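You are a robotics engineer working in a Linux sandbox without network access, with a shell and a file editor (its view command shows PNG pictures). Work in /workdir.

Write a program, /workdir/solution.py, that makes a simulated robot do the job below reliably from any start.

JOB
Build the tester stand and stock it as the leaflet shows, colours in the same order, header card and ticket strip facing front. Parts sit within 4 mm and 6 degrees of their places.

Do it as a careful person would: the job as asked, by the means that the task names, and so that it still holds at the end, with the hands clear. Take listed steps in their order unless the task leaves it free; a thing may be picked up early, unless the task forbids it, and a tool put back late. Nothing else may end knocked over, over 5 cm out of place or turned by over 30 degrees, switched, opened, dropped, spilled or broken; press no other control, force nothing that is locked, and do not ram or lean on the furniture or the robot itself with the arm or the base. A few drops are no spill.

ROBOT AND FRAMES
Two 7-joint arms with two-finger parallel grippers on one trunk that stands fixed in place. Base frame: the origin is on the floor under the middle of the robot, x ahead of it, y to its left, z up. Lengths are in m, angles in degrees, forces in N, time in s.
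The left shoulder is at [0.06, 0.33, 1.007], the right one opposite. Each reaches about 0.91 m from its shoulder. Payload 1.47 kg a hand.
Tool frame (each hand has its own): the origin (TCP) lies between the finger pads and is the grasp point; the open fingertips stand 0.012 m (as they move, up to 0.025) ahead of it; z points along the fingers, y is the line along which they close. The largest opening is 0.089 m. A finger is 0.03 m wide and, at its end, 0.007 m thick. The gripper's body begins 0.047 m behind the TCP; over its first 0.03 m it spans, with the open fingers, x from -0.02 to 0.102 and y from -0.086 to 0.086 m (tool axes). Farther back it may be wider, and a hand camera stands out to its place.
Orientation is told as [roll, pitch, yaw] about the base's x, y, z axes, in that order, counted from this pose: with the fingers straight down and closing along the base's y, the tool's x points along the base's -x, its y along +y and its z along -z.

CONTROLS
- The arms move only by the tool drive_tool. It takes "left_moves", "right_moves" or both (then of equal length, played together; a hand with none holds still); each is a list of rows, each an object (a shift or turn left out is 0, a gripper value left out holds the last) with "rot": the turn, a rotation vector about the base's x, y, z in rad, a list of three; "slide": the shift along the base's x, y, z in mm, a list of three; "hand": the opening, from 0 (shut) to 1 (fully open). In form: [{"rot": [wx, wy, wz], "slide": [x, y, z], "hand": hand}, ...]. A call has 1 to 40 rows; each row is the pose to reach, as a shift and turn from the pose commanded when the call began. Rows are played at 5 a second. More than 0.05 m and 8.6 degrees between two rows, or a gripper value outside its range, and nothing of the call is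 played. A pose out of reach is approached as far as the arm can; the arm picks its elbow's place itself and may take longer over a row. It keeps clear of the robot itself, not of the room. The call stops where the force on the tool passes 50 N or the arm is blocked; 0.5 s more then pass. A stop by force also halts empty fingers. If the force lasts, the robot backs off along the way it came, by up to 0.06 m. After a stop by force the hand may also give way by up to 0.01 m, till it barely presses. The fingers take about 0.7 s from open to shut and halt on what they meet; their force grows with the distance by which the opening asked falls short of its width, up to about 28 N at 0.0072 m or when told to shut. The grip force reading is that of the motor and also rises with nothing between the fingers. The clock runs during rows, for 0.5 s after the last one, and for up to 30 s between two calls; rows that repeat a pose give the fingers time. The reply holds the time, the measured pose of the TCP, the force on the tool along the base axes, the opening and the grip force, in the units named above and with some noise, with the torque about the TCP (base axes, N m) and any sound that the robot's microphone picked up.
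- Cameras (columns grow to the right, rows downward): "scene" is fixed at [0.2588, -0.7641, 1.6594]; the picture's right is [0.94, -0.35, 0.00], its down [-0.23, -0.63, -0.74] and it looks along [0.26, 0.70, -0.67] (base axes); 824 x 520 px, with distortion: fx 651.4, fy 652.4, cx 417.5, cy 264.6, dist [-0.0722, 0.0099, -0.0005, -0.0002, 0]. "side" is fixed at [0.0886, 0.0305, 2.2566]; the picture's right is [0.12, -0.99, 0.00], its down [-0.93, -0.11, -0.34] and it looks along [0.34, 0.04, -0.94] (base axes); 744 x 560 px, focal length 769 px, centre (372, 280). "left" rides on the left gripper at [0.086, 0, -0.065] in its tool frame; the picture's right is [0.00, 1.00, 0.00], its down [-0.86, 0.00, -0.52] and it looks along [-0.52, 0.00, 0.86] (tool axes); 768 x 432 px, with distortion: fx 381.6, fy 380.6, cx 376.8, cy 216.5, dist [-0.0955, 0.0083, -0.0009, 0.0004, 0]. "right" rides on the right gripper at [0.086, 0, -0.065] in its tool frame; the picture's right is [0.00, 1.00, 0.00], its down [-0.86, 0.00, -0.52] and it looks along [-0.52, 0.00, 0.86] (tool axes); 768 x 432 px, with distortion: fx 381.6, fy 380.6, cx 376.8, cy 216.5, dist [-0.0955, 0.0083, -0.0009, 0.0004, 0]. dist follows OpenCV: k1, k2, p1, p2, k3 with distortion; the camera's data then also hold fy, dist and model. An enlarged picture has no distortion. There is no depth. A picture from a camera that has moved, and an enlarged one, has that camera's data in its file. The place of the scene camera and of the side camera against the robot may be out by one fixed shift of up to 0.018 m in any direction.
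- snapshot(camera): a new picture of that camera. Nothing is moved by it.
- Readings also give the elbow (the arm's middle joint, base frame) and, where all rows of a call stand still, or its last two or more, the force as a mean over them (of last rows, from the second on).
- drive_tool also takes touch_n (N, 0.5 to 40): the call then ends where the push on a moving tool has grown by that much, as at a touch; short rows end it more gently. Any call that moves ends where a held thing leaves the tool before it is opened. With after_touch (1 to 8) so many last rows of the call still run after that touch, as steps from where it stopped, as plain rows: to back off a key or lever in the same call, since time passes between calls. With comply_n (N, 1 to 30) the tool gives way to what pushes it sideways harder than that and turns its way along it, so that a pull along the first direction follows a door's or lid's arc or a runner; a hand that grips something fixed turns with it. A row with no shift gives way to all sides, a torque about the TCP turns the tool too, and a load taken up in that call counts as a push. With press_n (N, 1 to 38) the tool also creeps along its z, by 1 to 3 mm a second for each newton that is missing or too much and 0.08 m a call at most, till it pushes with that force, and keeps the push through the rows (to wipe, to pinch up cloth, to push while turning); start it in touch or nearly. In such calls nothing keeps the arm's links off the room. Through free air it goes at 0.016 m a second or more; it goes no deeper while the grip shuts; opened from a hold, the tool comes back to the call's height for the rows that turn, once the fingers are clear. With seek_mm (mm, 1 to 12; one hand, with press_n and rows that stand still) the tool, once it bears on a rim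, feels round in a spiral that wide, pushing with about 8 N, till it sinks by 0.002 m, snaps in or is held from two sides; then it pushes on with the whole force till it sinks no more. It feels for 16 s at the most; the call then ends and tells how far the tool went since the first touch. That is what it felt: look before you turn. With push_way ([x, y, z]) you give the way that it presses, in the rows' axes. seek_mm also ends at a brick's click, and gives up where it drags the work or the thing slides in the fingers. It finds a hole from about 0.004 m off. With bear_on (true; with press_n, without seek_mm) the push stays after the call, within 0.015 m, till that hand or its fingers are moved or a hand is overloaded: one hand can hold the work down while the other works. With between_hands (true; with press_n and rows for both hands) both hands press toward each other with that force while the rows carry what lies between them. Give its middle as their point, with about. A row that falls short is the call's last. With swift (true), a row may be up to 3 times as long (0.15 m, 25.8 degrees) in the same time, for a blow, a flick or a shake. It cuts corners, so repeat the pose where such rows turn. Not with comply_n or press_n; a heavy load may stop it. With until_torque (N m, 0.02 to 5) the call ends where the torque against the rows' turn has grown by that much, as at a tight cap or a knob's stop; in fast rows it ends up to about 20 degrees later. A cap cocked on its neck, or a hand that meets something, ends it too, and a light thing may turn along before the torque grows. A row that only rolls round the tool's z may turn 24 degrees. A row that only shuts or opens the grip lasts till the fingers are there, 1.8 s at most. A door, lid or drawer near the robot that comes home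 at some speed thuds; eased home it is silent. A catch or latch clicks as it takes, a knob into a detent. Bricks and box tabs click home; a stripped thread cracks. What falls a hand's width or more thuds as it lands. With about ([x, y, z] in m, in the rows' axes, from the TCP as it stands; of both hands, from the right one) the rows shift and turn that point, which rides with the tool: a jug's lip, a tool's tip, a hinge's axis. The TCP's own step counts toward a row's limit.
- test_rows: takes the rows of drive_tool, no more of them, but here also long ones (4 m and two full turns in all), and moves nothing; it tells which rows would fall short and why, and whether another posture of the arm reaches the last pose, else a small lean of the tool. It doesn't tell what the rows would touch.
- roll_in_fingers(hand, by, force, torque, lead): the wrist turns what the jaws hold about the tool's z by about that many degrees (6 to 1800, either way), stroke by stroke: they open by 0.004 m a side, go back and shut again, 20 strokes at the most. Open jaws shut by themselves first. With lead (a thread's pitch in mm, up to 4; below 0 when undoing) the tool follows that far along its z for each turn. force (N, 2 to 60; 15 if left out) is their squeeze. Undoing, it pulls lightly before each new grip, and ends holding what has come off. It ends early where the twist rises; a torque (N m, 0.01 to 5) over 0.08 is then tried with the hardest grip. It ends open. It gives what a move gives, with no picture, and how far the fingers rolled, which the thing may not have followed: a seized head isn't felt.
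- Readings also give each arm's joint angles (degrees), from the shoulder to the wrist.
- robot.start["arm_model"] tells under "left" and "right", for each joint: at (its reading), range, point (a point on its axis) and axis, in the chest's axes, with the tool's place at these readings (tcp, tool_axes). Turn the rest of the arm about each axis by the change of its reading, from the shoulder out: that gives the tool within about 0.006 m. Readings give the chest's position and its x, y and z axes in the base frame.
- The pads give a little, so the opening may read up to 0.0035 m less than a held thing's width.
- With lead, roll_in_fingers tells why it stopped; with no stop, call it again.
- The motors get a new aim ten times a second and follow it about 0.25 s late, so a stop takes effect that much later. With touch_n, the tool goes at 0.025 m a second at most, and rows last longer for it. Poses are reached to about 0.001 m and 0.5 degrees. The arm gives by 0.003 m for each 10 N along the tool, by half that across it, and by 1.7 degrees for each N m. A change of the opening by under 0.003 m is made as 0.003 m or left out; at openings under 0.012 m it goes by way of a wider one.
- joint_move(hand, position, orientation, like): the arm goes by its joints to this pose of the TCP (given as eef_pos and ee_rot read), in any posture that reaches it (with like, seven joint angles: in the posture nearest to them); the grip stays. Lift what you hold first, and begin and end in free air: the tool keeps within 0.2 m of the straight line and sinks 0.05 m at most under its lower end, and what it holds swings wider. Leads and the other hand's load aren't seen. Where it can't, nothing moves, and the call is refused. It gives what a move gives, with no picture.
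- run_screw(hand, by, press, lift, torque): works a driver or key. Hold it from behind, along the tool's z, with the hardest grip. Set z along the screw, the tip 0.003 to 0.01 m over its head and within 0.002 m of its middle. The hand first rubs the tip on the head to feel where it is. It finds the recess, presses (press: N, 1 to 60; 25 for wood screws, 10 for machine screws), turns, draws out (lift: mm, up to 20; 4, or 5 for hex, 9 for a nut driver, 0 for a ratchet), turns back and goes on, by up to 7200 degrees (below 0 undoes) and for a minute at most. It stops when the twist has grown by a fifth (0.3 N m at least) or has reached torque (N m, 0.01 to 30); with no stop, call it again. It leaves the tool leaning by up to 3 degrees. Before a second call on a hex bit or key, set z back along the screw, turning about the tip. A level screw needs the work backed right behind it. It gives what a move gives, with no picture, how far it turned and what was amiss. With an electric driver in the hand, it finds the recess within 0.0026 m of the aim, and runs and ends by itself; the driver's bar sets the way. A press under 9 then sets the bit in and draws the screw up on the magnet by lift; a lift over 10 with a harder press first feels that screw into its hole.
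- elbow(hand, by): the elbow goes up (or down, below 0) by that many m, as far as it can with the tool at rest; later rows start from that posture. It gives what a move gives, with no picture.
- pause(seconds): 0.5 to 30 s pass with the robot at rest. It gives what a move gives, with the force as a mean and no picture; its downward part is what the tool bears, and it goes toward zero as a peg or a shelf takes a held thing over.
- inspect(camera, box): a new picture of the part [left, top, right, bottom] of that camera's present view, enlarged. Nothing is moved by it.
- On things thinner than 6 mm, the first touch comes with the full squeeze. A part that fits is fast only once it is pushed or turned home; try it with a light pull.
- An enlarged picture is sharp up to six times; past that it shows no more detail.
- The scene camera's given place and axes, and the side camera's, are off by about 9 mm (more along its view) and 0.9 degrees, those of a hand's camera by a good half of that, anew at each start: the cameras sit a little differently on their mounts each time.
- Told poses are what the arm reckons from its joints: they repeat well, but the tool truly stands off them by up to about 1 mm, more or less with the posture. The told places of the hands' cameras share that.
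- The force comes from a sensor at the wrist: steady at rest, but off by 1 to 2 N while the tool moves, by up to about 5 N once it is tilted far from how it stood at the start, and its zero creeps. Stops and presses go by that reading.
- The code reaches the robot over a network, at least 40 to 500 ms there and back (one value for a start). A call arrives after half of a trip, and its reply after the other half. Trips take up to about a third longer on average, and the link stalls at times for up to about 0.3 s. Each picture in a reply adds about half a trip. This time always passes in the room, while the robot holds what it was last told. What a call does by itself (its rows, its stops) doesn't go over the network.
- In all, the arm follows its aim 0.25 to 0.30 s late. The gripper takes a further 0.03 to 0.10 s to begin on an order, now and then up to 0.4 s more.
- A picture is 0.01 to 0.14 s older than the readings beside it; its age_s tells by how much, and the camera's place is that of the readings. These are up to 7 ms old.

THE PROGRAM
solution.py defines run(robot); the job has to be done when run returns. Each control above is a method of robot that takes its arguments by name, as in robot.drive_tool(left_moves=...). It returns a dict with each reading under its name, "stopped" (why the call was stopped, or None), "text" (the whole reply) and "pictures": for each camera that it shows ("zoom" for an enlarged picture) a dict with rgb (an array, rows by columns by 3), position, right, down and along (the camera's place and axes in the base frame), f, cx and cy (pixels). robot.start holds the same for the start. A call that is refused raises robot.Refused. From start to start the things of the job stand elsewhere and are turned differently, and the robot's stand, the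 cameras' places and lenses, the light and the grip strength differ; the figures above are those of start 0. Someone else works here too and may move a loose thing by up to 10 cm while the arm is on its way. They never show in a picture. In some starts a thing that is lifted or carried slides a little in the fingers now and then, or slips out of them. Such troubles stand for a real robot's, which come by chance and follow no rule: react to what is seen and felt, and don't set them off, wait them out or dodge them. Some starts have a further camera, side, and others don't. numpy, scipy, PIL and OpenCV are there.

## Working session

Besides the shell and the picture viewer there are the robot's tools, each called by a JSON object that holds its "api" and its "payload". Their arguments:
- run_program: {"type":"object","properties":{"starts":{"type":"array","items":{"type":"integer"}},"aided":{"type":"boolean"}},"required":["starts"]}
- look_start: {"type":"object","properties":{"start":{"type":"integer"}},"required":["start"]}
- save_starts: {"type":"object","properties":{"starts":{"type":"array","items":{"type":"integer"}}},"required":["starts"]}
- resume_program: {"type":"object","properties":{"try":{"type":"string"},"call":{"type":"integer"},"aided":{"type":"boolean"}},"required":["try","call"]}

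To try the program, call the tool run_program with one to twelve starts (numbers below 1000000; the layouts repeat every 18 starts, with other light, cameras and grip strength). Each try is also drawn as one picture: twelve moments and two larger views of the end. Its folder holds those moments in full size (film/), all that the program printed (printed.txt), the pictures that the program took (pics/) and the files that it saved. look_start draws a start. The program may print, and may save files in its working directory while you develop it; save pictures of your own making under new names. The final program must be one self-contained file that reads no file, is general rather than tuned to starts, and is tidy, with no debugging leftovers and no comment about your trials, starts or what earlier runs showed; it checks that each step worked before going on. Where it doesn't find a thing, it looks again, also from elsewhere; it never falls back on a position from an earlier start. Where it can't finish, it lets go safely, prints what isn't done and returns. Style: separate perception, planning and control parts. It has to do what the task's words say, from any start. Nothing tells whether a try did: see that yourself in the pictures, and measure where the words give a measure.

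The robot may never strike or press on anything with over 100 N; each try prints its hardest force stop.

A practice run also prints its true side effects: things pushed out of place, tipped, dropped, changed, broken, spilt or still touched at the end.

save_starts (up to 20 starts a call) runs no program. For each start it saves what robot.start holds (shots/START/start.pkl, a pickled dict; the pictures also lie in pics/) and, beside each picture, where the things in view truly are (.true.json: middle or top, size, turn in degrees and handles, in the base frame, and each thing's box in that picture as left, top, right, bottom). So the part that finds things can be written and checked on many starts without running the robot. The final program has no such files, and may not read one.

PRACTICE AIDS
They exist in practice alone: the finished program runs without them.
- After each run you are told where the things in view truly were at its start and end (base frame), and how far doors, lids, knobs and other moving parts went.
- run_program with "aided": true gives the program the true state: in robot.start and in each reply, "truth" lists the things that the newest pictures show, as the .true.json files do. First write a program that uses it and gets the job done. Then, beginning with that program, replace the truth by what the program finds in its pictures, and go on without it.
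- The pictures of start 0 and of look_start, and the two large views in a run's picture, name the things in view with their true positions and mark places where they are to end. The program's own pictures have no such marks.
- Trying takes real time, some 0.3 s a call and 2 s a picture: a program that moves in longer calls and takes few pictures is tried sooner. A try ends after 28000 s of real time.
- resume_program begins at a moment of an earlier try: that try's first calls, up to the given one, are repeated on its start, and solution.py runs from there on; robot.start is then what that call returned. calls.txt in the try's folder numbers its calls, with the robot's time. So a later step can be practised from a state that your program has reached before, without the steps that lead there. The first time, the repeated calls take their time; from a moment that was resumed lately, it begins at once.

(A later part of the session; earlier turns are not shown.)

{"api": "run_program", "payload": {"starts": [54,56,57,59,61,63,65,66,68,70,71,73], "aided": true}}

```text
start 54: the program ran to its end; ended at 1235 s after 623 calls; force stops 0; side effects: none; picture: runs/026_start54/film.png
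truly, at the start (base frame, m): stand plinth middle [0.645, 0.16, 0.749], turned 31.0 degrees; stand side middle [0.744, 0.507, 0.8], turned -91.0 degrees; stand side middle [0.742, 0.375, 0.8], turned -91.0 degrees; riser block middle [0.551, 0.443, 0.76], turned -91.0 degrees; small-hole shelf middle [0.617, 0.442, 0.763], turned -91.0 degrees; large-hole shelf middle [0.689, 0.442, 0.763], turned -91.0 degrees; header card middle [0.781, 0.441, 0.784], turned -91.0 degrees; ticket strip middle [0.576, -0.125, 0.76], turned -90.0 degrees; red tester bottle middle [0.579, -0.289, 0.783], turned -32.0 degrees; red lip balm middle [0.634, -0.077, 0.78], turned -90.0 degrees; yellow tester bottle middle [0.696, -0.029, 0.789], turned -90.0 degrees; yellow lip balm middle [0.604, -0.242, 0.778], turned 13.0 degrees; green tester bottle middle [0.696, -0.221, 0.789], turned -90.0 degrees; green lip balm middle [0.634, -0.029, 0.78], turned -90.0 degrees; blue tester bottle middle [0.696, -0.077, 0.789], turned -90.0 degrees; blue lip balm middle [0.682, -0.283, 0.774], turned 51.0 degrees
truly, at the end (base frame, m): stand plinth middle [0.4, 0.087, 0.749], turned -89.0 degrees; stand side middle [0.406, 0.189, 0.802], turned 1.0 degrees; stand side middle [0.408, -0.015, 0.802], turned 0.0 degrees; riser block middle [0.423, 0.086, 0.768], turned -89.0 degrees; small-hole shelf middle [0.376, 0.087, 0.787], turned -89.0 degrees; large-hole shelf middle [0.422, 0.087, 0.821], turned -89.0 degrees; header card middle [0.456, 0.087, 0.866], turned -89.0 degrees; ticket strip middle [0.341, 0.087, 0.764], turned -89.0 degrees; red tester bottle middle [0.421, 0.16, 0.828], turned 22.0 degrees; red lip balm middle [0.374, 0.159, 0.792], turned -60.0 degrees; yellow tester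 bottle middle [0.422, 0.123, 0.828], turned -71.0 degrees; yellow lip balm middle [0.374, 0.122, 0.792], turned 57.0 degrees; green tester bottle middle [0.423, 0.088, 0.828], turned -45.0 degrees; green lip balm middle [0.375, 0.086, 0.792], turned -34.0 degrees; blue tester bottle middle [0.423, 0.052, 0.828], turned -68.0 degrees; blue lip balm middle [0.377, 0.051, 0.792], turned 102.0 degrees
Trouble: the low shelf did not go in.
Trouble: the low shelf did not go in.
Trouble: the low shelf is not where it was.
The stand is built and stocked.

start 56: the program ran to its end; ended at 944 s after 497 calls; force stops 0; side effects: none; picture: runs/026_start56/film.png
truly, at the start (base frame, m): stand plinth middle [0.623, -0.019, 0.749], turned 9.0 degrees; stand side middle [0.773, 0.312, 0.8], turned -89.0 degrees; stand side middle [0.775, 0.18, 0.8], turned -89.0 degrees; riser block middle [0.582, 0.242, 0.76], turned -89.0 degrees; small-hole shelf middle [0.648, 0.244, 0.763], turned -89.0 degrees; large-hole shelf middle [0.72, 0.245, 0.763], turned -89.0 degrees; header card middle [0.811, 0.247, 0.784], turned -89.0 degrees; ticket strip middle [0.626, -0.325, 0.76], turned -90.0 degrees; red tester bottle middle [0.746, -0.373, 0.789], turned -90.0 degrees; red lip balm middle [0.684, -0.277, 0.78], turned -90.0 degrees; yellow tester bottle middle [0.746, -0.229, 0.789], turned -90.0 degrees; yellow lip balm middle [0.65, -0.484, 0.774], turned -78.0 degrees; green tester bottle middle [0.703, -0.477, 0.783], turned -111.0 degrees; green lip balm middle [0.609, -0.424, 0.778], turned -3.0 degrees; blue tester bottle middle [0.746, -0.277, 0.789], turned -90.0 degrees; blue lip balm middle [0.651, -0.392, 0.778], turned -5.0 degrees
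truly, at the end (base frame, m): stand plinth middle [0.429, -0.04, 0.749], turned -90.0 degrees; stand side middle [0.435, 0.062, 0.802], turned 0.0 degrees; stand side middle [0.436, -0.142, 0.802], turned 0.0 degrees; riser block middle [0.452, -0.041, 0.768], turned -90.0 degrees; small-hole shelf middle [0.404, -0.041, 0.787], turned -90.0 degrees; large-hole shelf middle [0.451, -0.04, 0.821], turned -90.0 degrees; header card middle [0.485, -0.039, 0.866], turned -90.0 degrees; ticket strip middle [0.37, -0.041, 0.764], turned -90.0 degrees; red tester bottle middle [0.45, 0.031, 0.828], turned -49.0 degrees; red lip balm middle [0.403, 0.032, 0.792], turned -48.0 degrees; yellow tester bottle middle [0.451, -0.005, 0.828], turned -59.0 degrees; yellow lip balm middle [0.404, -0.004, 0.792], turned -11.0 degrees; green tester bottle middle [0.45, -0.04, 0.828], turned -68.0 degrees; green lip balm middle [0.404, -0.04, 0.792], turned 56.0 degrees; blue tester bottle middle [0.451, -0.076, 0.828], turned -65.0 degrees; blue lip balm middle [0.404, -0.076, 0.792], turned 40.0 degrees
The stand is built and stocked.

start 57: the simulator could not run this start; take another

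start 59: the program ran to its end; ended at 315 s after 126 calls; force stops 0; side effects: none; picture: runs/026_start59/film.png
truly, at the start (base frame, m): stand plinth middle [0.692, 0.007, 0.749], turned -165.0 degrees; stand side middle [0.784, 0.36, 0.8], turned -87.0 degrees; stand side middle [0.792, 0.229, 0.8], turned -87.0 degrees; riser block middle [0.596, 0.283, 0.76], turned -87.0 degrees; small-hole shelf middle [0.662, 0.287, 0.763], turned -87.0 degrees; large-hole shelf middle [0.734, 0.291, 0.763], turned -87.0 degrees; header card middle [0.825, 0.297, 0.784], turned -87.0 degrees; ticket strip middle [0.626, -0.275, 0.76], turned -90.0 degrees; red tester bottle middle [0.746, -0.323, 0.789], turned -90.0 degrees; red lip balm middle [0.655, -0.19, 0.778], turned -70.0 degrees; yellow tester bottle middle [0.746, -0.179, 0.789], turned -90.0 degrees; yellow lip balm middle [0.621, -0.373, 0.778], turned 114.0 degrees; green tester bottle middle [0.655, -0.436, 0.783], turned 83.0 degrees; green lip balm middle [0.606, -0.164, 0.778], turned -21.0 degrees; blue tester bottle middle [0.746, -0.227, 0.789], turned -90.0 degrees; blue lip balm middle [0.708, -0.433, 0.774], turned -97.0 degrees
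truly, at the end (base frame, m): stand plinth middle [0.602, 0.032, 0.749], turned -164.0 degrees; stand side middle [0.784, 0.36, 0.8], turned -87.0 degrees; stand side middle [0.792, 0.229, 0.8], turned -87.0 degrees; riser block middle [0.596, 0.283, 0.76], turned -87.0 degrees; small-hole shelf middle [0.662, 0.287, 0.763], turned -87.0 degrees; large-hole shelf middle [0.734, 0.291, 0.763], turned -87.0 degrees; header card middle [0.825, 0.297, 0.784], turned -87.0 degrees; ticket strip middle [0.626, -0.275, 0.76], turned -90.0 degrees; red tester bottle middle [0.746, -0.323, 0.789], turned -90.0 degrees; red lip balm middle [0.655, -0.19, 0.778], turned -70.0 degrees; yellow tester bottle middle [0.746, -0.179, 0.789], turned -90.0 degrees; yellow lip balm middle [0.621, -0.373, 0.778], turned 114.0 degrees; green tester bottle middle [0.655, -0.436, 0.783], turned 83.0 degrees; green lip balm middle [0.606, -0.164, 0.778], turned -21.0 degrees; blue tester bottle middle [0.746, -0.227, 0.789], turned -90.0 degrees; blue lip balm middle [0.708, -0.433, 0.774], turned -97.0 degrees
Trouble: the plinth is not where it was.
Trouble: the plinth was not felt.
Trouble: the plinth was not felt.
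Trouble: the plinth is not where it was.
Trouble: the plinth was not felt.
Trouble: the plinth was not felt.
Stopping: 6 attempts in a row have failed.
Not done: riser, right side, left side, low shelf, high shelf, purple bottle, blue bottle, green bottle, yellow bottle, red bottle, purple balm, blue balm, green balm, yellow balm, red balm, ticket strip, header card.

start 61: the simulator could not run this start; take another

start 63: the program ran to its end; ended at 933 s after 482 calls; force stops 0; side effects: none; picture: runs/026_start63/film.png
truly, at the start (base frame, m): stand plinth middle [0.584, 0.024, 0.749], turned 14.0 degrees; stand side middle [0.734, 0.411, 0.8], turned -90.0 degrees; stand side middle [0.734, 0.279, 0.8], turned -90.0 degrees; riser block middle [0.542, 0.345, 0.76], turned -90.0 degrees; small-hole shelf middle [0.608, 0.345, 0.763], turned -90.0 degrees; large-hole shelf middle [0.68, 0.345, 0.763], turned -90.0 degrees; header card middle [0.771, 0.345, 0.784], turned -90.0 degrees; ticket strip middle [0.576, -0.225, 0.76], turned -90.0 degrees; red tester bottle middle [0.696, -0.273, 0.789], turned -90.0 degrees; red lip balm middle [0.629, -0.367, 0.774], turned -95.0 degrees; yellow tester bottle middle [0.702, -0.381, 0.783], turned 155.0 degrees; yellow lip balm middle [0.604, -0.322, 0.778], turned -180.0 degrees; green tester bottle middle [0.696, -0.321, 0.789], turned -90.0 degrees; green lip balm middle [0.584, -0.139, 0.778], turned -179.0 degrees; blue tester bottle middle [0.696, -0.177, 0.789], turned -90.0 degrees; blue lip balm middle [0.634, -0.225, 0.78], turned -90.0 degrees
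truly, at the end (base frame, m): stand plinth middle [0.4, 0.046, 0.749], turned -90.0 degrees; stand side middle [0.407, -0.057, 0.802], turned 0.0 degrees; stand side middle [0.406, 0.148, 0.802], turned 0.0 degrees; riser block middle [0.423, 0.045, 0.768], turned -90.0 degrees; small-hole shelf middle [0.375, 0.046, 0.787], turned -90.0 degrees; large-hole shelf middle [0.423, 0.046, 0.821], turned -90.0 degrees; header card middle [0.456, 0.046, 0.866], turned -90.0 degrees; ticket strip middle [0.34, 0.045, 0.764], turned -90.0 degrees; red tester bottle middle [0.423, 0.118, 0.828], turned -45.0 degrees; red lip balm middle [0.374, 0.118, 0.792], turned -34.0 degrees; yellow tester bottle middle [0.421, 0.081, 0.828], turned -146.0 degrees; yellow lip balm middle [0.375, 0.081, 0.792], turned -135.0 degrees; green tester bottle middle [0.421, 0.046, 0.828], turned -54.0 degrees; green lip balm middle [0.374, 0.046, 0.792], turned -146.0 degrees; blue tester bottle middle [0.422, 0.01, 0.828], turned -64.0 degrees; blue lip balm middle [0.374, 0.009, 0.792], turned -49.0 degrees
The stand is built and stocked.

start 65: the program ran to its end; ended at 992 s after 533 calls; force stops 0; side effects: none; picture: runs/026_start65/film.png
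truly, at the start (base frame, m): stand plinth middle [0.605, 0.059, 0.749], turned -29.0 degrees; stand side middle [0.732, 0.418, 0.8], turned -90.0 degrees; stand side middle [0.732, 0.286, 0.8], turned -90.0 degrees; riser block middle [0.54, 0.352, 0.76], turned -90.0 degrees; small-hole shelf middle [0.606, 0.352, 0.763], turned -90.0 degrees; large-hole shelf middle [0.678, 0.352, 0.763], turned -90.0 degrees; header card middle [0.769, 0.352, 0.784], turned -90.0 degrees; ticket strip middle [0.576, -0.225, 0.76], turned -90.0 degrees; red tester bottle middle [0.696, -0.273, 0.789], turned -90.0 degrees; red lip balm middle [0.601, -0.365, 0.774], turned 48.0 degrees; yellow tester bottle middle [0.696, -0.129, 0.789], turned -90.0 degrees; yellow lip balm middle [0.606, -0.195, 0.778], turned 168.0 degrees; green tester bottle middle [0.696, -0.321, 0.789], turned -90.0 degrees; green lip balm middle [0.634, -0.129, 0.78], turned -90.0 degrees; blue tester bottle middle [0.565, -0.321, 0.787], turned -22.0 degrees; blue lip balm middle [0.646, -0.391, 0.774], turned 94.0 degrees
truly, at the end (base frame, m): stand plinth middle [0.4, 0.044, 0.749], turned -89.0 degrees; stand side middle [0.408, -0.058, 0.802], turned 1.0 degrees; stand side middle [0.405, 0.147, 0.802], turned 1.0 degrees; riser block middle [0.423, 0.044, 0.768], turned -89.0 degrees; small-hole shelf middle [0.375, 0.044, 0.787], turned -89.0 degrees; large-hole shelf middle [0.422, 0.045, 0.821], turned -89.0 degrees; header card middle [0.456, 0.045, 0.866], turned -89.0 degrees; ticket strip middle [0.341, 0.044, 0.764], turned -89.0 degrees; red tester bottle middle [0.422, 0.117, 0.828], turned -38.0 degrees; red lip balm middle [0.375, 0.116, 0.792], turned 109.0 degrees; yellow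 tester bottle middle [0.423, 0.081, 0.828], turned -54.0 degrees; yellow lip balm middle [0.374, 0.08, 0.792], turned -149.0 degrees; green tester bottle middle [0.423, 0.046, 0.828], turned -54.0 degrees; green lip balm middle [0.375, 0.044, 0.792], turned -56.0 degrees; blue tester bottle middle [0.423, 0.009, 0.828], turned 25.0 degrees; blue lip balm middle [0.375, 0.008, 0.792], turned 147.0 degrees
Trouble: the plinth is not where it was.
Trouble: the plinth is not where it was.
Trouble: the plinth is not where it was.
Trouble: the plinth is not where it was.
The stand is built and stocked.

start 66: the program ran to its end; ended at 1004 s after 477 calls; force stops 0; side effects: none; picture: runs/026_start66/film.png
truly, at the start (base frame, m): stand plinth middle [0.612, 0.062, 0.749], turned -38.0 degrees; stand side middle [0.732, 0.418, 0.8], turned -90.0 degrees; stand side middle [0.732, 0.286, 0.8], turned -90.0 degrees; riser block middle [0.54, 0.352, 0.76], turned -90.0 degrees; small-hole shelf middle [0.606, 0.352, 0.763], turned -90.0 degrees; large-hole shelf middle [0.678, 0.352, 0.763], turned -90.0 degrees; header card middle [0.769, 0.352, 0.784], turned -90.0 degrees; ticket strip middle [0.576, -0.225, 0.76], turned -90.0 degrees; red tester bottle middle [0.696, -0.273, 0.789], turned -90.0 degrees; red lip balm middle [0.634, -0.177, 0.78], turned -90.0 degrees; yellow tester bottle middle [0.696, -0.129, 0.789], turned -90.0 degrees; yellow lip balm middle [0.705, -0.373, 0.774], turned -92.0 degrees; green tester bottle middle [0.696, -0.321, 0.789], turned -90.0 degrees; green lip balm middle [0.558, -0.336, 0.778], turned -164.0 degrees; blue tester bottle middle [0.696, -0.177, 0.789], turned -90.0 degrees; blue lip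 balm middle [0.634, -0.225, 0.78], turned -90.0 degrees
truly, at the end (base frame, m): stand plinth middle [0.4, 0.044, 0.749], turned -89.0 degrees; stand side middle [0.408, -0.058, 0.802], turned 1.0 degrees; stand side middle [0.405, 0.146, 0.802], turned 1.0 degrees; riser block middle [0.423, 0.044, 0.768], turned -89.0 degrees; small-hole shelf middle [0.375, 0.044, 0.787], turned -89.0 degrees; large-hole shelf middle [0.423, 0.045, 0.821], turned -89.0 degrees; header card middle [0.456, 0.045, 0.866], turned -89.0 degrees; ticket strip middle [0.34, 0.043, 0.764], turned -89.0 degrees; red tester bottle middle [0.42, 0.117, 0.828], turned -37.0 degrees; red lip balm middle [0.374, 0.115, 0.792], turned -54.0 degrees; yellow tester bottle middle [0.422, 0.081, 0.828], turned -58.0 degrees; yellow lip balm middle [0.375, 0.08, 0.792], turned -32.0 degrees; green tester bottle middle [0.423, 0.046, 0.828], turned -42.0 degrees; green lip balm middle [0.375, 0.044, 0.792], turned -115.0 degrees; blue tester bottle middle [0.423, 0.009, 0.828], turned -67.0 degrees; blue lip balm middle [0.375, 0.008, 0.792], turned -34.0 degrees
Trouble: the high shelf is not seen in its place.
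The stand is built and stocked.

start 68: the program ran to its end; ended at 896 s after 476 calls; force stops 0; side effects: none; picture: runs/026_start68/film.png
truly, at the start (base frame, m): stand plinth middle [0.574, 0.066, 0.749], turned 165.0 degrees; stand side middle [0.732, 0.418, 0.8], turned -90.0 degrees; stand side middle [0.732, 0.286, 0.8], turned -90.0 degrees; riser block middle [0.54, 0.352, 0.76], turned -90.0 degrees; small-hole shelf middle [0.606, 0.352, 0.763], turned -90.0 degrees; large-hole shelf middle [0.678, 0.352, 0.763], turned -90.0 degrees; header card middle [0.769, 0.352, 0.784], turned -90.0 degrees; ticket strip middle [0.576, -0.225, 0.76], turned -90.0 degrees; red tester bottle middle [0.696, -0.273, 0.789], turned -90.0 degrees; red lip balm middle [0.634, -0.177, 0.78], turned -90.0 degrees; yellow tester bottle middle [0.696, -0.129, 0.789], turned -90.0 degrees; yellow lip balm middle [0.563, -0.389, 0.774], turned -43.0 degrees; green tester bottle middle [0.696, -0.321, 0.789], turned -90.0 degrees; green lip balm middle [0.59, -0.121, 0.778], turned -24.0 degrees; blue tester bottle middle [0.635, -0.392, 0.783], turned 52.0 degrees; blue lip balm middle [0.599, -0.31, 0.778], turned -83.0 degrees
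truly, at the end (base frame, m): stand plinth middle [0.4, 0.049, 0.749], turned -91.0 degrees; stand side middle [0.406, -0.054, 0.802], turned -1.0 degrees; stand side middle [0.408, 0.15, 0.802], turned 0.0 degrees; riser block middle [0.423, 0.048, 0.768], turned -91.0 degrees; small-hole shelf middle [0.375, 0.048, 0.787], turned -91.0 degrees; large-hole shelf middle [0.423, 0.048, 0.821], turned -90.0 degrees; header card middle [0.456, 0.048, 0.866], turned -91.0 degrees; ticket strip middle [0.341, 0.05, 0.764], turned -91.0 degrees; red tester bottle middle [0.423, 0.121, 0.828], turned -45.0 degrees; red lip balm middle [0.376, 0.121, 0.792], turned -57.0 degrees; yellow tester bottle middle [0.424, 0.084, 0.828], turned -63.0 degrees; yellow lip balm middle [0.375, 0.085, 0.792], turned 11.0 degrees; green tester bottle middle [0.423, 0.048, 0.828], turned -52.0 degrees; green lip balm middle [0.374, 0.048, 0.792], turned 8.0 degrees; blue tester bottle middle [0.422, 0.012, 0.828], turned 101.0 degrees; blue lip balm middle [0.374, 0.013, 0.792], turned -35.0 degrees
The stand is built and stocked.

start 70: the program ran to its end; ended at 1029 s after 514 calls; force stops 0; side effects: none; picture: runs/026_start70/film.png
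truly, at the start (base frame, m): stand plinth middle [0.635, 0.071, 0.749], turned 8.0 degrees; stand side middle [0.736, 0.45, 0.8], turned -91.0 degrees; stand side middle [0.733, 0.318, 0.8], turned -91.0 degrees; riser block middle [0.413, 0.465, 0.756], turned 83.0 degrees; small-hole shelf middle [0.609, 0.386, 0.763], turned -91.0 degrees; large-hole shelf middle [0.681, 0.385, 0.763], turned -91.0 degrees; header card middle [0.772, 0.383, 0.784], turned -91.0 degrees; ticket strip middle [0.576, -0.175, 0.76], turned -90.0 degrees; red tester bottle middle [0.722, -0.333, 0.783], turned -71.0 degrees; red lip balm middle [0.584, -0.333, 0.774], turned 140.0 degrees; yellow tester bottle middle [0.696, -0.079, 0.789], turned -90.0 degrees; yellow lip balm middle [0.599, -0.089, 0.778], turned 163.0 degrees; green tester bottle middle [0.696, -0.271, 0.789], turned -90.0 degrees; green lip balm middle [0.634, -0.079, 0.78], turned -90.0 degrees; blue tester bottle middle [0.647, -0.339, 0.783], turned -66.0 degrees; blue lip balm middle [0.561, -0.065, 0.778], turned 16.0 degrees
truly, at the end (base frame, m): stand plinth middle [0.401, 0.09, 0.749], turned -89.0 degrees; stand side middle [0.408, -0.012, 0.802], turned 0.0 degrees; stand side middle [0.406, 0.192, 0.802], turned 1.0 degrees; riser block middle [0.423, 0.089, 0.768], turned 91.0 degrees; small-hole shelf middle [0.376, 0.089, 0.787], turned -89.0 degrees; large-hole shelf middle [0.424, 0.091, 0.821], turned -89.0 degrees; header card middle [0.456, 0.09, 0.866], turned -89.0 degrees; ticket strip middle [0.341, 0.09, 0.764], turned -89.0 degrees; red tester bottle middle [0.423, 0.163, 0.828], turned -25.0 degrees; red lip balm middle [0.374, 0.161, 0.792], turned -162.0 degrees; yellow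 tester bottle middle [0.423, 0.127, 0.828], turned -59.0 degrees; yellow lip balm middle [0.374, 0.125, 0.792], turned -168.0 degrees; green tester bottle middle [0.424, 0.091, 0.828], turned -41.0 degrees; green lip balm middle [0.375, 0.089, 0.792], turned 57.0 degrees; blue tester bottle middle [0.424, 0.055, 0.828], turned -13.0 degrees; blue lip balm middle [0.376, 0.053, 0.792], turned 45.0 degrees
Trouble: the ticket strip slipped out of the fingers.
The stand is built and stocked.

start 71: the program ran to its end; ended at 946 s after 475 calls; force stops 0; side effects: none; picture: runs/026_start71/film.png
truly, at the start (base frame, m): stand plinth middle [0.618, -0.023, 0.749], turned -156.0 degrees; stand side middle [0.782, 0.318, 0.8], turned -90.0 degrees; stand side middle [0.782, 0.186, 0.8], turned -90.0 degrees; riser block middle [0.59, 0.252, 0.76], turned -90.0 degrees; small-hole shelf middle [0.656, 0.252, 0.763], turned -90.0 degrees; large-hole shelf middle [0.728, 0.252, 0.763], turned -90.0 degrees; header card middle [0.819, 0.252, 0.784], turned -90.0 degrees; ticket strip middle [0.626, -0.325, 0.76], turned -90.0 degrees; red tester bottle middle [0.746, -0.373, 0.789], turned -90.0 degrees; red lip balm middle [0.684, -0.277, 0.78], turned -90.0 degrees; yellow tester bottle middle [0.746, -0.229, 0.789], turned -90.0 degrees; yellow lip balm middle [0.672, -0.465, 0.774], turned 53.0 degrees; green tester bottle middle [0.735, -0.485, 0.783], turned -94.0 degrees; green lip balm middle [0.684, -0.229, 0.78], turned -90.0 degrees; blue tester bottle middle [0.746, -0.277, 0.789], turned -90.0 degrees; blue lip balm middle [0.637, -0.237, 0.778], turned -65.0 degrees
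truly, at the end (base frame, m): stand plinth middle [0.429, -0.04, 0.749], turned -91.0 degrees; stand side middle [0.438, 0.062, 0.802], turned -1.0 degrees; stand side middle [0.435, -0.142, 0.802], turned -1.0 degrees; riser block middle [0.452, -0.041, 0.768], turned -91.0 degrees; small-hole shelf middle [0.405, -0.04, 0.787], turned -91.0 degrees; large-hole shelf middle [0.452, -0.04, 0.821], turned -91.0 degrees; header card middle [0.485, -0.04, 0.866], turned -91.0 degrees; ticket strip middle [0.37, -0.038, 0.764], turned -91.0 degrees; red tester bottle middle [0.453, 0.032, 0.828], turned -45.0 degrees; red lip balm middle [0.405, 0.032, 0.792], turned -39.0 degrees; yellow tester bottle middle [0.452, -0.005, 0.828], turned -59.0 degrees; yellow lip balm middle [0.404, -0.004, 0.792], turned 100.0 degrees; green tester bottle middle [0.452, -0.04, 0.828], turned -43.0 degrees; green lip balm middle [0.404, -0.04, 0.792], turned -35.0 degrees; blue tester bottle middle [0.451, -0.076, 0.828], turned -56.0 degrees; blue lip balm middle [0.404, -0.076, 0.792], turned -37.0 degrees
The stand is built and stocked.

start 73: the program ran to its end; ended at 1073 s after 511 calls; force stops 0; side effects: none; picture: runs/026_start73/film.png
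truly, at the start (base frame, m): stand plinth middle [0.61, 0.063, 0.749], turned -76.0 degrees; stand side middle [0.732, 0.418, 0.8], turned -90.0 degrees; stand side middle [0.732, 0.286, 0.8], turned -90.0 degrees; riser block middle [0.54, 0.352, 0.76], turned -90.0 degrees; small-hole shelf middle [0.606, 0.352, 0.763], turned -90.0 degrees; large-hole shelf middle [0.678, 0.352, 0.763], turned -90.0 degrees; header card middle [0.769, 0.352, 0.784], turned -90.0 degrees; ticket strip middle [0.57, -0.219, 0.76], turned -89.0 degrees; red tester bottle middle [0.573, -0.306, 0.787], turned -89.0 degrees; red lip balm middle [0.627, -0.17, 0.78], turned -89.0 degrees; yellow tester bottle middle [0.688, -0.121, 0.789], turned -89.0 degrees; yellow lip balm middle [0.562, -0.383, 0.774], turned 73.0 degrees; green tester bottle middle [0.691, -0.313, 0.789], turned -89.0 degrees; green lip balm middle [0.626, -0.122, 0.78], turned -89.0 degrees; blue tester bottle middle [0.689, -0.169, 0.789], turned -89.0 degrees; blue lip balm middle [0.577, -0.115, 0.778], turned -22.0 degrees
truly, at the end (base frame, m): stand plinth middle [0.401, 0.053, 0.749], turned -89.0 degrees; stand side middle [0.409, -0.049, 0.802], turned 1.0 degrees; stand side middle [0.406, 0.155, 0.802], turned 1.0 degrees; riser block middle [0.424, 0.053, 0.768], turned -89.0 degrees; small-hole shelf middle [0.376, 0.052, 0.787], turned -89.0 degrees; large-hole shelf middle [0.423, 0.053, 0.821], turned -89.0 degrees; header card middle [0.456, 0.054, 0.866], turned -89.0 degrees; ticket strip middle [0.341, 0.053, 0.764], turned -89.0 degrees; red tester bottle middle [0.421, 0.125, 0.828], turned -37.0 degrees; red lip balm middle [0.376, 0.124, 0.792], turned -54.0 degrees; yellow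 tester bottle middle [0.422, 0.09, 0.828], turned -59.0 degrees; yellow lip balm middle [0.376, 0.088, 0.792], turned 125.0 degrees; green tester bottle middle [0.423, 0.054, 0.828], turned -48.0 degrees; green lip balm middle [0.375, 0.052, 0.792], turned -50.0 degrees; blue tester bottle middle [0.423, 0.017, 0.828], turned -54.0 degrees; blue lip balm middle [0.376, 0.016, 0.792], turned -1.0 degrees
Trouble: the plinth is not where it was.
The stand is built and stocked.
```

```bash
cd /workdir; echo == 59; cut -c1-190 runs/026_start59/log.txt | head -60; echo == 65; cut -c1-190 runs/026_start65/log.txt | head -36;  echo == 73; cut -c1-190 runs/026_start73/log.txt | head -16
```

```text
== 59
[26] calibrated ['[-2.1 12.5 -9.7|1.7 0.1 -0.4]', '[-4.4 10.2 -3.0|0.8 -0.1 0.5]'] table 748.46
[29] survey []
[31]   confirm plinth True m0.88 [-1.3 -1.2 0.0|-0.0 0.0 -0.0] T[-0.7 2.5 8.5] t0
[35]   confirm plinth False m0.22 [0.0 -0.0 0.0|0.0 -0.0 -0.0] T[89.3 -22.5 8.5] t0
[35] !! TROUBLE the plinth is not where it was
[35] RECOVER plinth 1
[39]   revise [691.   9. 778.]
[45]   stand True [81.9 -44.7 -1.7|0.7 0.8 0.6] T[-1.6 -0.6 8.5] t0
[45]   revise [600.  31. 757.]
[52]   stand True [-1.0 -0.1 0.0|-0.0 0.0 0.2] T[-0.7 -0.3 8.5] t0
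[54]   confirm plinth True m0.94 [0.7 -0.0 0.0|-0.0 0.0 0.4] T[-1.3 -0.5 8.5] t0
[58]   confirm plinth True m0.45 [0.0 0.5 0.0|0.0 -0.0 -0.7] T[-1.2 -0.9 8.5] t0
[58] !! TROUBLE the plinth was not felt
[58] RECOVER plinth 2
[62]   revise [601.  31. 778.]
[68]   stand True [-0.6 -0.4 -0.0|-0.0 -0.0 0.3] T[-0.8 -0.4 8.5] t0
[70]   confirm plinth True m0.92 [0.9 0.0 0.0|0.0 0.0 0.5] T[-1.6 -0.6 8.5] t0
[74]   confirm plinth True m0.43 [0.0 0.3 0.0|-0.0 -0.0 -0.7] T[-1.6 -0.9 8.5] t0
[74] !! TROUBLE the plinth was not felt
[74] RECOVER plinth 3
[78]   revise [600.  31. 778.]
[84]   stand True [-1.0 0.2 0.0|-0.0 0.0 0.4] T[-0.5 -0.9 8.5] t0
[86]   confirm plinth True m0.95 [1.1 -0.4 0.0|0.0 0.0 0.4] T[-1.7 -0.8 8.5] t0
[90]   confirm plinth False m0.41 [0.0 0.0 0.0|-0.0 0.0 0.0] T[-1.7 -0.8 8.5] t0
[90] !! TROUBLE the plinth is not where it was
[90] RECOVER plinth 4
[94]   revise [600.  31. 778.]
[100]   stand True [-0.9 0.6 0.0|0.0 0.0 -0.4] T[-0.7 -1.1 8.5] t0
[102]   confirm plinth True m0.96 [0.9 -0.6 0.0|0.0 0.0 0.5] T[-1.7 -0.7 8.5] t0
[106]   confirm plinth True m0.55 [0.0 0.6 0.0|-0.0 -0.0 -0.7] T[-1.5 -1.2 8.5] t0
[106] !! TROUBLE the plinth was not felt
[106] RECOVER plinth 5
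[110]   revise [600.  31. 778.]
[116]   stand True [0.0 -0.2 -0.0|-0.0 -0.0 0.1] T[-1.6 -1.0 8.5] t0
[118]   confirm plinth True m1.05 [-0.5 -0.0 0.0|0.0 0.0 0.4] T[-1.1 -0.9 8.5] t0
[122]   confirm plinth True m0.69 [0.0 0.1 0.0|-0.0 -0.0 -0.1] T[-1.1 -1.0 8.5] t0
[122] !! TROUBLE the plinth was not felt
[122] !! TROUBLE 6 attempts in a row have failed
[126] END t 314.6 cpu 69
== 65
[26] calibrated ['[1.9 2.0 1.0|0.1 -0.5 -0.0]', '[5.8 -0.9 -8.6|0.1 0.3 0.2]'] table 740.24
[29] survey []
[31]   confirm plinth True m0.95 [-2.2 -1.1 0.0|-0.0 -0.0 -0.2] T[-3.1 0.1 0.2] t0
[34]   touch left short by [ 0.53 -0.06  5.79] [-0.4, 0.3, 0.4]
[35]   confirm plinth False m0.40 [0.0 0.0 0.0|-0.0 0.0 0.0] T[-3.1 0.1 0.2] t0
[35] !! TROUBLE the plinth is not where it was
[35] RECOVER plinth 1
[39]   revise [602.  59. 770.]
[45]   stand True [2.1 0.8 -0.0|0.0 0.0 0.0] T[-0.9 -0.2 0.2] t0
[47]   confirm plinth True m0.96 [-1.8 -0.7 0.0|-0.0 -0.0 -0.1] T[-2.8 0.1 0.2] t0
[50]   touch left short by [0.05 0.32 5.88] [0.3, 0.2, 0.6]
[51]   confirm plinth False m0.42 [0.0 0.0 0.0|-0.0 0.0 -0.0] T[-2.8 0.1 0.2] t0
[51] !! TROUBLE the plinth is not where it was
[51] RECOVER plinth 2
[55]   revise [602.  59. 770.]
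[61]   stand True [2.0 0.8 -0.0|0.0 0.0 0.1] T[-0.7 -0.2 0.3] t0
[63]   confirm plinth True m0.96 [-2.0 -0.7 0.0|-0.0 -0.0 -0.1] T[-2.8 0.2 0.3] t0
[66]   touch left short by [-0.31  0.09  5.77] [0.2, 0.0, 0.4]
[67]   confirm plinth False m0.42 [-0.0 -0.0 0.0|0.0 -0.0 -0.0] T[-2.8 0.2 0.3] t0
[67] !! TROUBLE the plinth is not where it was
[67] RECOVER plinth 3
[71]   revise [602.  59. 770.]
[77]   stand True [2.1 0.7 -0.0|-0.0 0.0 0.1] T[-0.5 -0.2 0.3] t0
[79]   confirm plinth True m0.96 [-2.3 -0.8 0.0|-0.0 -0.0 -0.1] T[-3.0 0.2 0.3] t0
[82]   touch left short by [0.   0.41 5.95] [0.1, 0.2, 0.6]
[83]   confirm plinth False m0.40 [0.0 0.0 0.0|0.0 0.0 -0.0] T[-3.0 0.2 0.3] t0
[83] !! TROUBLE the plinth is not where it was
[83] RECOVER plinth 4
[87]   revise [602.  59. 770.]
[93]   stand True [2.2 0.8 -0.0|0.0 0.0 0.0] T[-0.7 -0.2 0.3] t0
[95]   confirm plinth True m0.97 [-2.0 -0.6 0.0|-0.0 -0.0 -0.0] T[-2.7 0.3 0.3] t0
[98]   touch left short by [0.05 0.22 5.94] [-0.1, -0.2, 0.6]
[99]   confirm plinth True m0.51 [-2.1 -0.5 0.0|0.0 0.0 0.9] T[-4.8 0.8 0.3] t0
[99] calibrated ['[1.7 0.8 1.0|-0.1 -0.4 -0.0]', '[5.7 -0.8 -8.6|0.1 0.3 0.3]'] table 740.35
[105] PICK riser [539.  352.6 743.7] t 240.9
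[110]   confirm riser True m1.09 [2.6 0.3 -0.1|0.2 1.1 -0.3] T[-0.4 -2.1 0.1] t0
== 73
[26] calibrated ['[-2.2 5.0 4.6|0.7 -0.2 -0.3]', '[-1.0 -5.2 -3.4|-0.8 -0.3 -0.1]'] table 739.47
[29] survey []
[31]   confirm plinth True m0.92 [2.3 0.4 0.0|-0.0 0.0 0.1] T[0.7 -2.6 -0.5] t0
[35]   confirm plinth False m0.19 [0.0 -0.0 0.0|-0.0 -0.0 -0.0] T[85.7 7.4 -0.5] t0
[35] !! TROUBLE the plinth is not where it was
[35] RECOVER plinth 1
[39]   revise [611.  60. 769.]
[45]   stand True [-14.4 -85.3 -0.1|-0.0 -0.6 0.9] T[-0.5 -0.0 -0.5] t0
[45]   revise [524.  53. 748.]
[52]   stand True [-0.2 0.2 -0.0|0.0 0.0 0.2] T[-0.4 0.2 -0.5] t0
[54]   confirm plinth True m0.97 [1.6 0.5 0.0|-0.0 -0.0 0.1] T[0.6 -1.2 -0.5] t0
[57]   touch left short by [ 0.49 -0.    6.38] [-0.5, 0.5, 1.1]
[58]   confirm plinth True m0.44 [1.9 0.7 0.0|0.0 0.0 -0.4] T[1.7 -2.9 -0.5] t0
[58] calibrated ['[-3.0 4.9 4.6|0.7 -0.1 -0.3]', '[-1.6 -3.3 -4.3|-0.6 -0.2 -0.1]'] table 739.89
[64] PICK riser [538.4 351.4 743.3] t 180.4
[68]   confirm riser True m1.05 [2.9 0.6 0.1|0.2 0.6 -0.3] T[-0.5 -3.7 -0.1] t0
```

```bash
cd /workdir && cat src/39_measure*
```

```text
def calibrate(scene, views_by_arm, level_known):
    """Fit the mounts of the hands' cameras, and everything seen in their views. Returns the mounts."""
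    freedoms = [Freedom(views, 6, 1) for views in views_by_arm]
    freedoms += [Freedom([body], (4, 4, 2), (0.3, 0.3, 2)) for body in scene.loose()]
    freedoms += [Freedom([scene.plinth], (10, 10, 0 if level_known else 10), (0, 0, 4))]
    reaches = (3, 2, 1.5) if scene.loose() else (20, 14, 9, 5, 3, 1.5)
    share = fit(sum(views_by_arm, []), scene.things(), freedoms, reaches=reaches)["plinth"]
    return [inverse(views[0].told) @ views[0].pose for views in views_by_arm] if share > 0.4 else None


def leanings(part):
    """The part's pose and, for a plate that stands on edge, the same leaning either way."""
    if not part.shape.stands_on_edge or not stands_up(part):
        return [part.pose]
    foot = np.eye(3)[part.shape.sizes[:2].argmax()]
    return [part.pose @ turn(foot, lean) for lean in (0, 4, -4, 8, -8)]


def tippings(body):
    """The pose of a fallen body, and the same tipped either way about the axis that pictures show least."""
    axis = body.pose[:3, 1] if body.shape.barrels else body.pose[:3, body.shape.sizes.argmax()]
    return [twisted(body.pose, 0, np.radians(angle) * axis, body.middle()) for angle in (0, 14, -14, 28, -28)]


def confirm(scene, part, views, least=STILL_THERE):
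    """Fit a part, or the plinth, close to where it is thought to be. Returns whether it was seen there."""
    rise, tip = (0, 0) if part is scene.plinth else (0.3 if len(views) == 1 else 1.5, 0.7)
    search = Search(views, scene.obstacles(part))
    pose, merit = search.polish(part, leanings(part), (4, 4, rise), (tip, tip, 3), (6, 3, 1.5), enough=1.1)
    if merit > least:
        part.pose = pose
    return merit > least


def seek(scene, part, search, area, fallen):
    """Look for a part that stands in the area or, if it may have fallen, lies there in any way."""
    pose, merit = search.find(part, UPRIGHT, (scene.table, scene.table + part.rests), area)
    if fallen:
        options = [(pose, merit + 0.08), search.polish(part, [scene.place_of(part)], 1.5, 1.5, (3, 1.5))]
        for wobble, highest in ((0, 22), (10, 90), (10, 40), (10, 60)):
            if wobble == 0 or max(merit for _, merit in options) < 1.15:
                pose, merit = search.find(part, UPRIGHT + part.falls, (scene.table, scene.table + highest), area, wobble)
                if merit > FOUND:
                    tipped = tippings(part.at(levelled(part.shape, pose)))
                    options += [(pose, merit - 0.003 * wobble), search.polish(part, tipped, 6, (8, 8, 4), (12, 7, 4, 2, 1.5))]
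        pose, merit = max(options, key=lambda option: option[1])
    if merit > FOUND:
        part.pose = levelled(part.shape, pose)
        search.explain(part)


def levelled(shape, pose):
    """The pose, or one that looks the same: a round part is spun till its y axis lies level,
    and a plain block or shelf counts as the right way up."""
    if shape.barrels and tilt_of(pose) > 3:
        across = unit(np.cross(Z, pose[:3, 2]))
        return frame(np.stack([np.cross(across, pose[:3, 2]), across, pose[:3, 2]], 1), pose[:3, 3])
    if shape.sizes.argmin() == 2 and tilt_of(pose) > 90:
        return pose @ half_turns(shape, True)[2]
    return pose


def seek_lost(scene, views, area=TABLE_AREA, fallen=False):
    """Look for all lost parts, the big ones first."""
    search = Search(views, scene.obstacles())
    for part in sorted(scene.lost(), key=lambda part: -part.shape.radius):
        seek(scene, part, search, area, fallen)


def seek_stand(scene, views):
    """Find the plinth, with whatever is built on it, where it was or elsewhere. Returns whether it was seen."""
    search, plinth = Search(views, scene.obstacles(*scene.stand())), scene.plinth
    places = [plinth.pose] + search.candidates(plinth.shape, UPRIGHT, (scene.table, scene.table), TABLE_AREA, 0)
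    best, best_share = plinth.pose, 0.0
    for pose, angle in itertools.product(places, (0, 180)):
        if best_share < 0.7:
            scene.shift_stand(pose @ turn(Z, angle))
            freedom = Freedom(scene.stand(), (8, 8, 0), (0, 0, 4), anchor=plinth.pose)
            share = np.mean(list(fit(views, scene.framework(), [freedom], scene.obstacles(), (12, 7, 4, 2)).values()))
            if share > best_share:
                best, best_share = plinth.pose, share
    scene.shift_stand(best if best_share > 0.35 else places[0])
    return best_share > 0.35


def squared_up(in_hand, hold, reach):
    """A part's pose in the tool's frame, centred between the fingers and flat against them:
    it can only have slid or swung in their plane. reach is where they press on it."""
    slip = shift(z=-reach) @ in_hand @ hold @ shift(z=reach)
    swing = np.degrees(np.arctan2(slip[0, 2], slip[2, 2]))
    return shift(slip[0, 3], 0, slip[2, 3] + reach) @ turn(Y, swing) @ shift(z=-reach) @ inverse(hold)


def seek_in_hand(scene, part, views, pads):
    """Find a part that may have slid or swung between the pads (the tool's pose at their middle).
    The farther it would have moved, the better the pictures have to bear that out."""
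    slips = np.array(list(itertools.product(np.arange(-18, 19, 3), np.arange(-6, 22, 3), np.arange(-30, 31, 2))), float)
    motions = turned(slips[:, 2:] * Y)
    motions[:, [0, 2], 3] = slips[:, :2]
    search = Search(views, scene.obstacles(part))
    sunk = [pads @ shift(z=by) @ inverse(pads) @ part.pose for by in (0, 5, 10)]

    def settle(pose):
        trial = part.at(pose)
        freedoms = [Freedom([trial], (4, 0.3, 4), (0.25, 3, 0.2), anchor=pads)]
        share = fit(views, [trial], freedoms, search.known, (5, 3, 1.5))[part.name]
        slip = inverse(pads) @ trial.pose @ inverse(part.pose) @ pads
        doubt = 0.006 * (abs(slip[0, 3]) + tilt_of(slip)) + 0.002 * abs(slip[2, 3])
        return share + 0.5 * search.likeness(part.shape, trial.pose[None])[0] - doubt, trial.pose

    poses = sunk + list(search.leaders(part.shape, pads @ motions @ inverse(pads) @ part.pose, 4, 5))
    part.pose = max(map(settle, poses), key=lambda option: option[0])[1]


def refit_stand(scene, views, reaches, part=None, pads=None):
    """Fit the stand and a part that is carried to it; pads is the tool's pose at their middle.
    Returns the shares of the edges that match, by name."""
    stand = scene.stand()
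    freedoms = [Freedom(stand, (5, 5, 0), (0, 0, 2), anchor=scene.plinth.pose)]
    freedoms += [Freedom([views[0]], 0.5, 0.1)] + [Freedom([view], 1.5, 0.3) for view in views[1:]]
    if part is not None:
        freedoms += [Freedom([scene.named(name)], (0.3, 0.3, 0.1), 0.2) for name, _ in part.anchors]
        freedoms += [Freedom([part], (5, 0.3, 5), (0.25, 5, 0.2), anchor=pads)]
    return fit(views, stand + [part] * (part is not None), freedoms, scene.things(), reaches)


def settled(scene, part, views, least):
    """Fit a part that rests in its guides. Returns whether it was seen there."""
    part.pose = scene.place_of(part)
    pose, merit = Search(views, scene.obstacles(part)).polish(part, leanings(part), (1, 1, 0), 1.5, (3, 1.5, 1))
    if merit > least:
        part.pose = pose
    return merit > least


def ink_on(part, view, others):
    """For the face of a plate that the view shows: whether it is the front, the share of it that
    is print, and how high on the plate that lies (0 to 1)."""
    length, thickness, height = part.shape.sizes
    front = carry(inverse(part.pose), view.eye)[1] < 0
    xs, zs = np.meshgrid(np.arange(-0.36 * length, 0.36 * length, 0.5), np.arange(3, height - 3, 0.5))
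    points = carry(part.pose, np.stack([xs, np.full(xs.shape, thickness / (-2 if front else 2)), zs], -1))
    pixels = view.project(points)
    seen = view.within(pixels) & unhidden(view.eye, points.reshape(-1, 3), others + view.blockers, 3).reshape(xs.shape)
    level = np.log(cv2.GaussianBlur(sample(view.rgb, pixels).mean(2), (0, 0), 1.2) + 8)
    ground = cv2.medianBlur(np.uint8(45 * level), 51) / 45
    ink = seen & (np.abs(level - ground) > 0.25)
    return front, ink.sum() / max(seen.sum(), 1), zs[ink].mean() / height if ink.any() else 0.5
```

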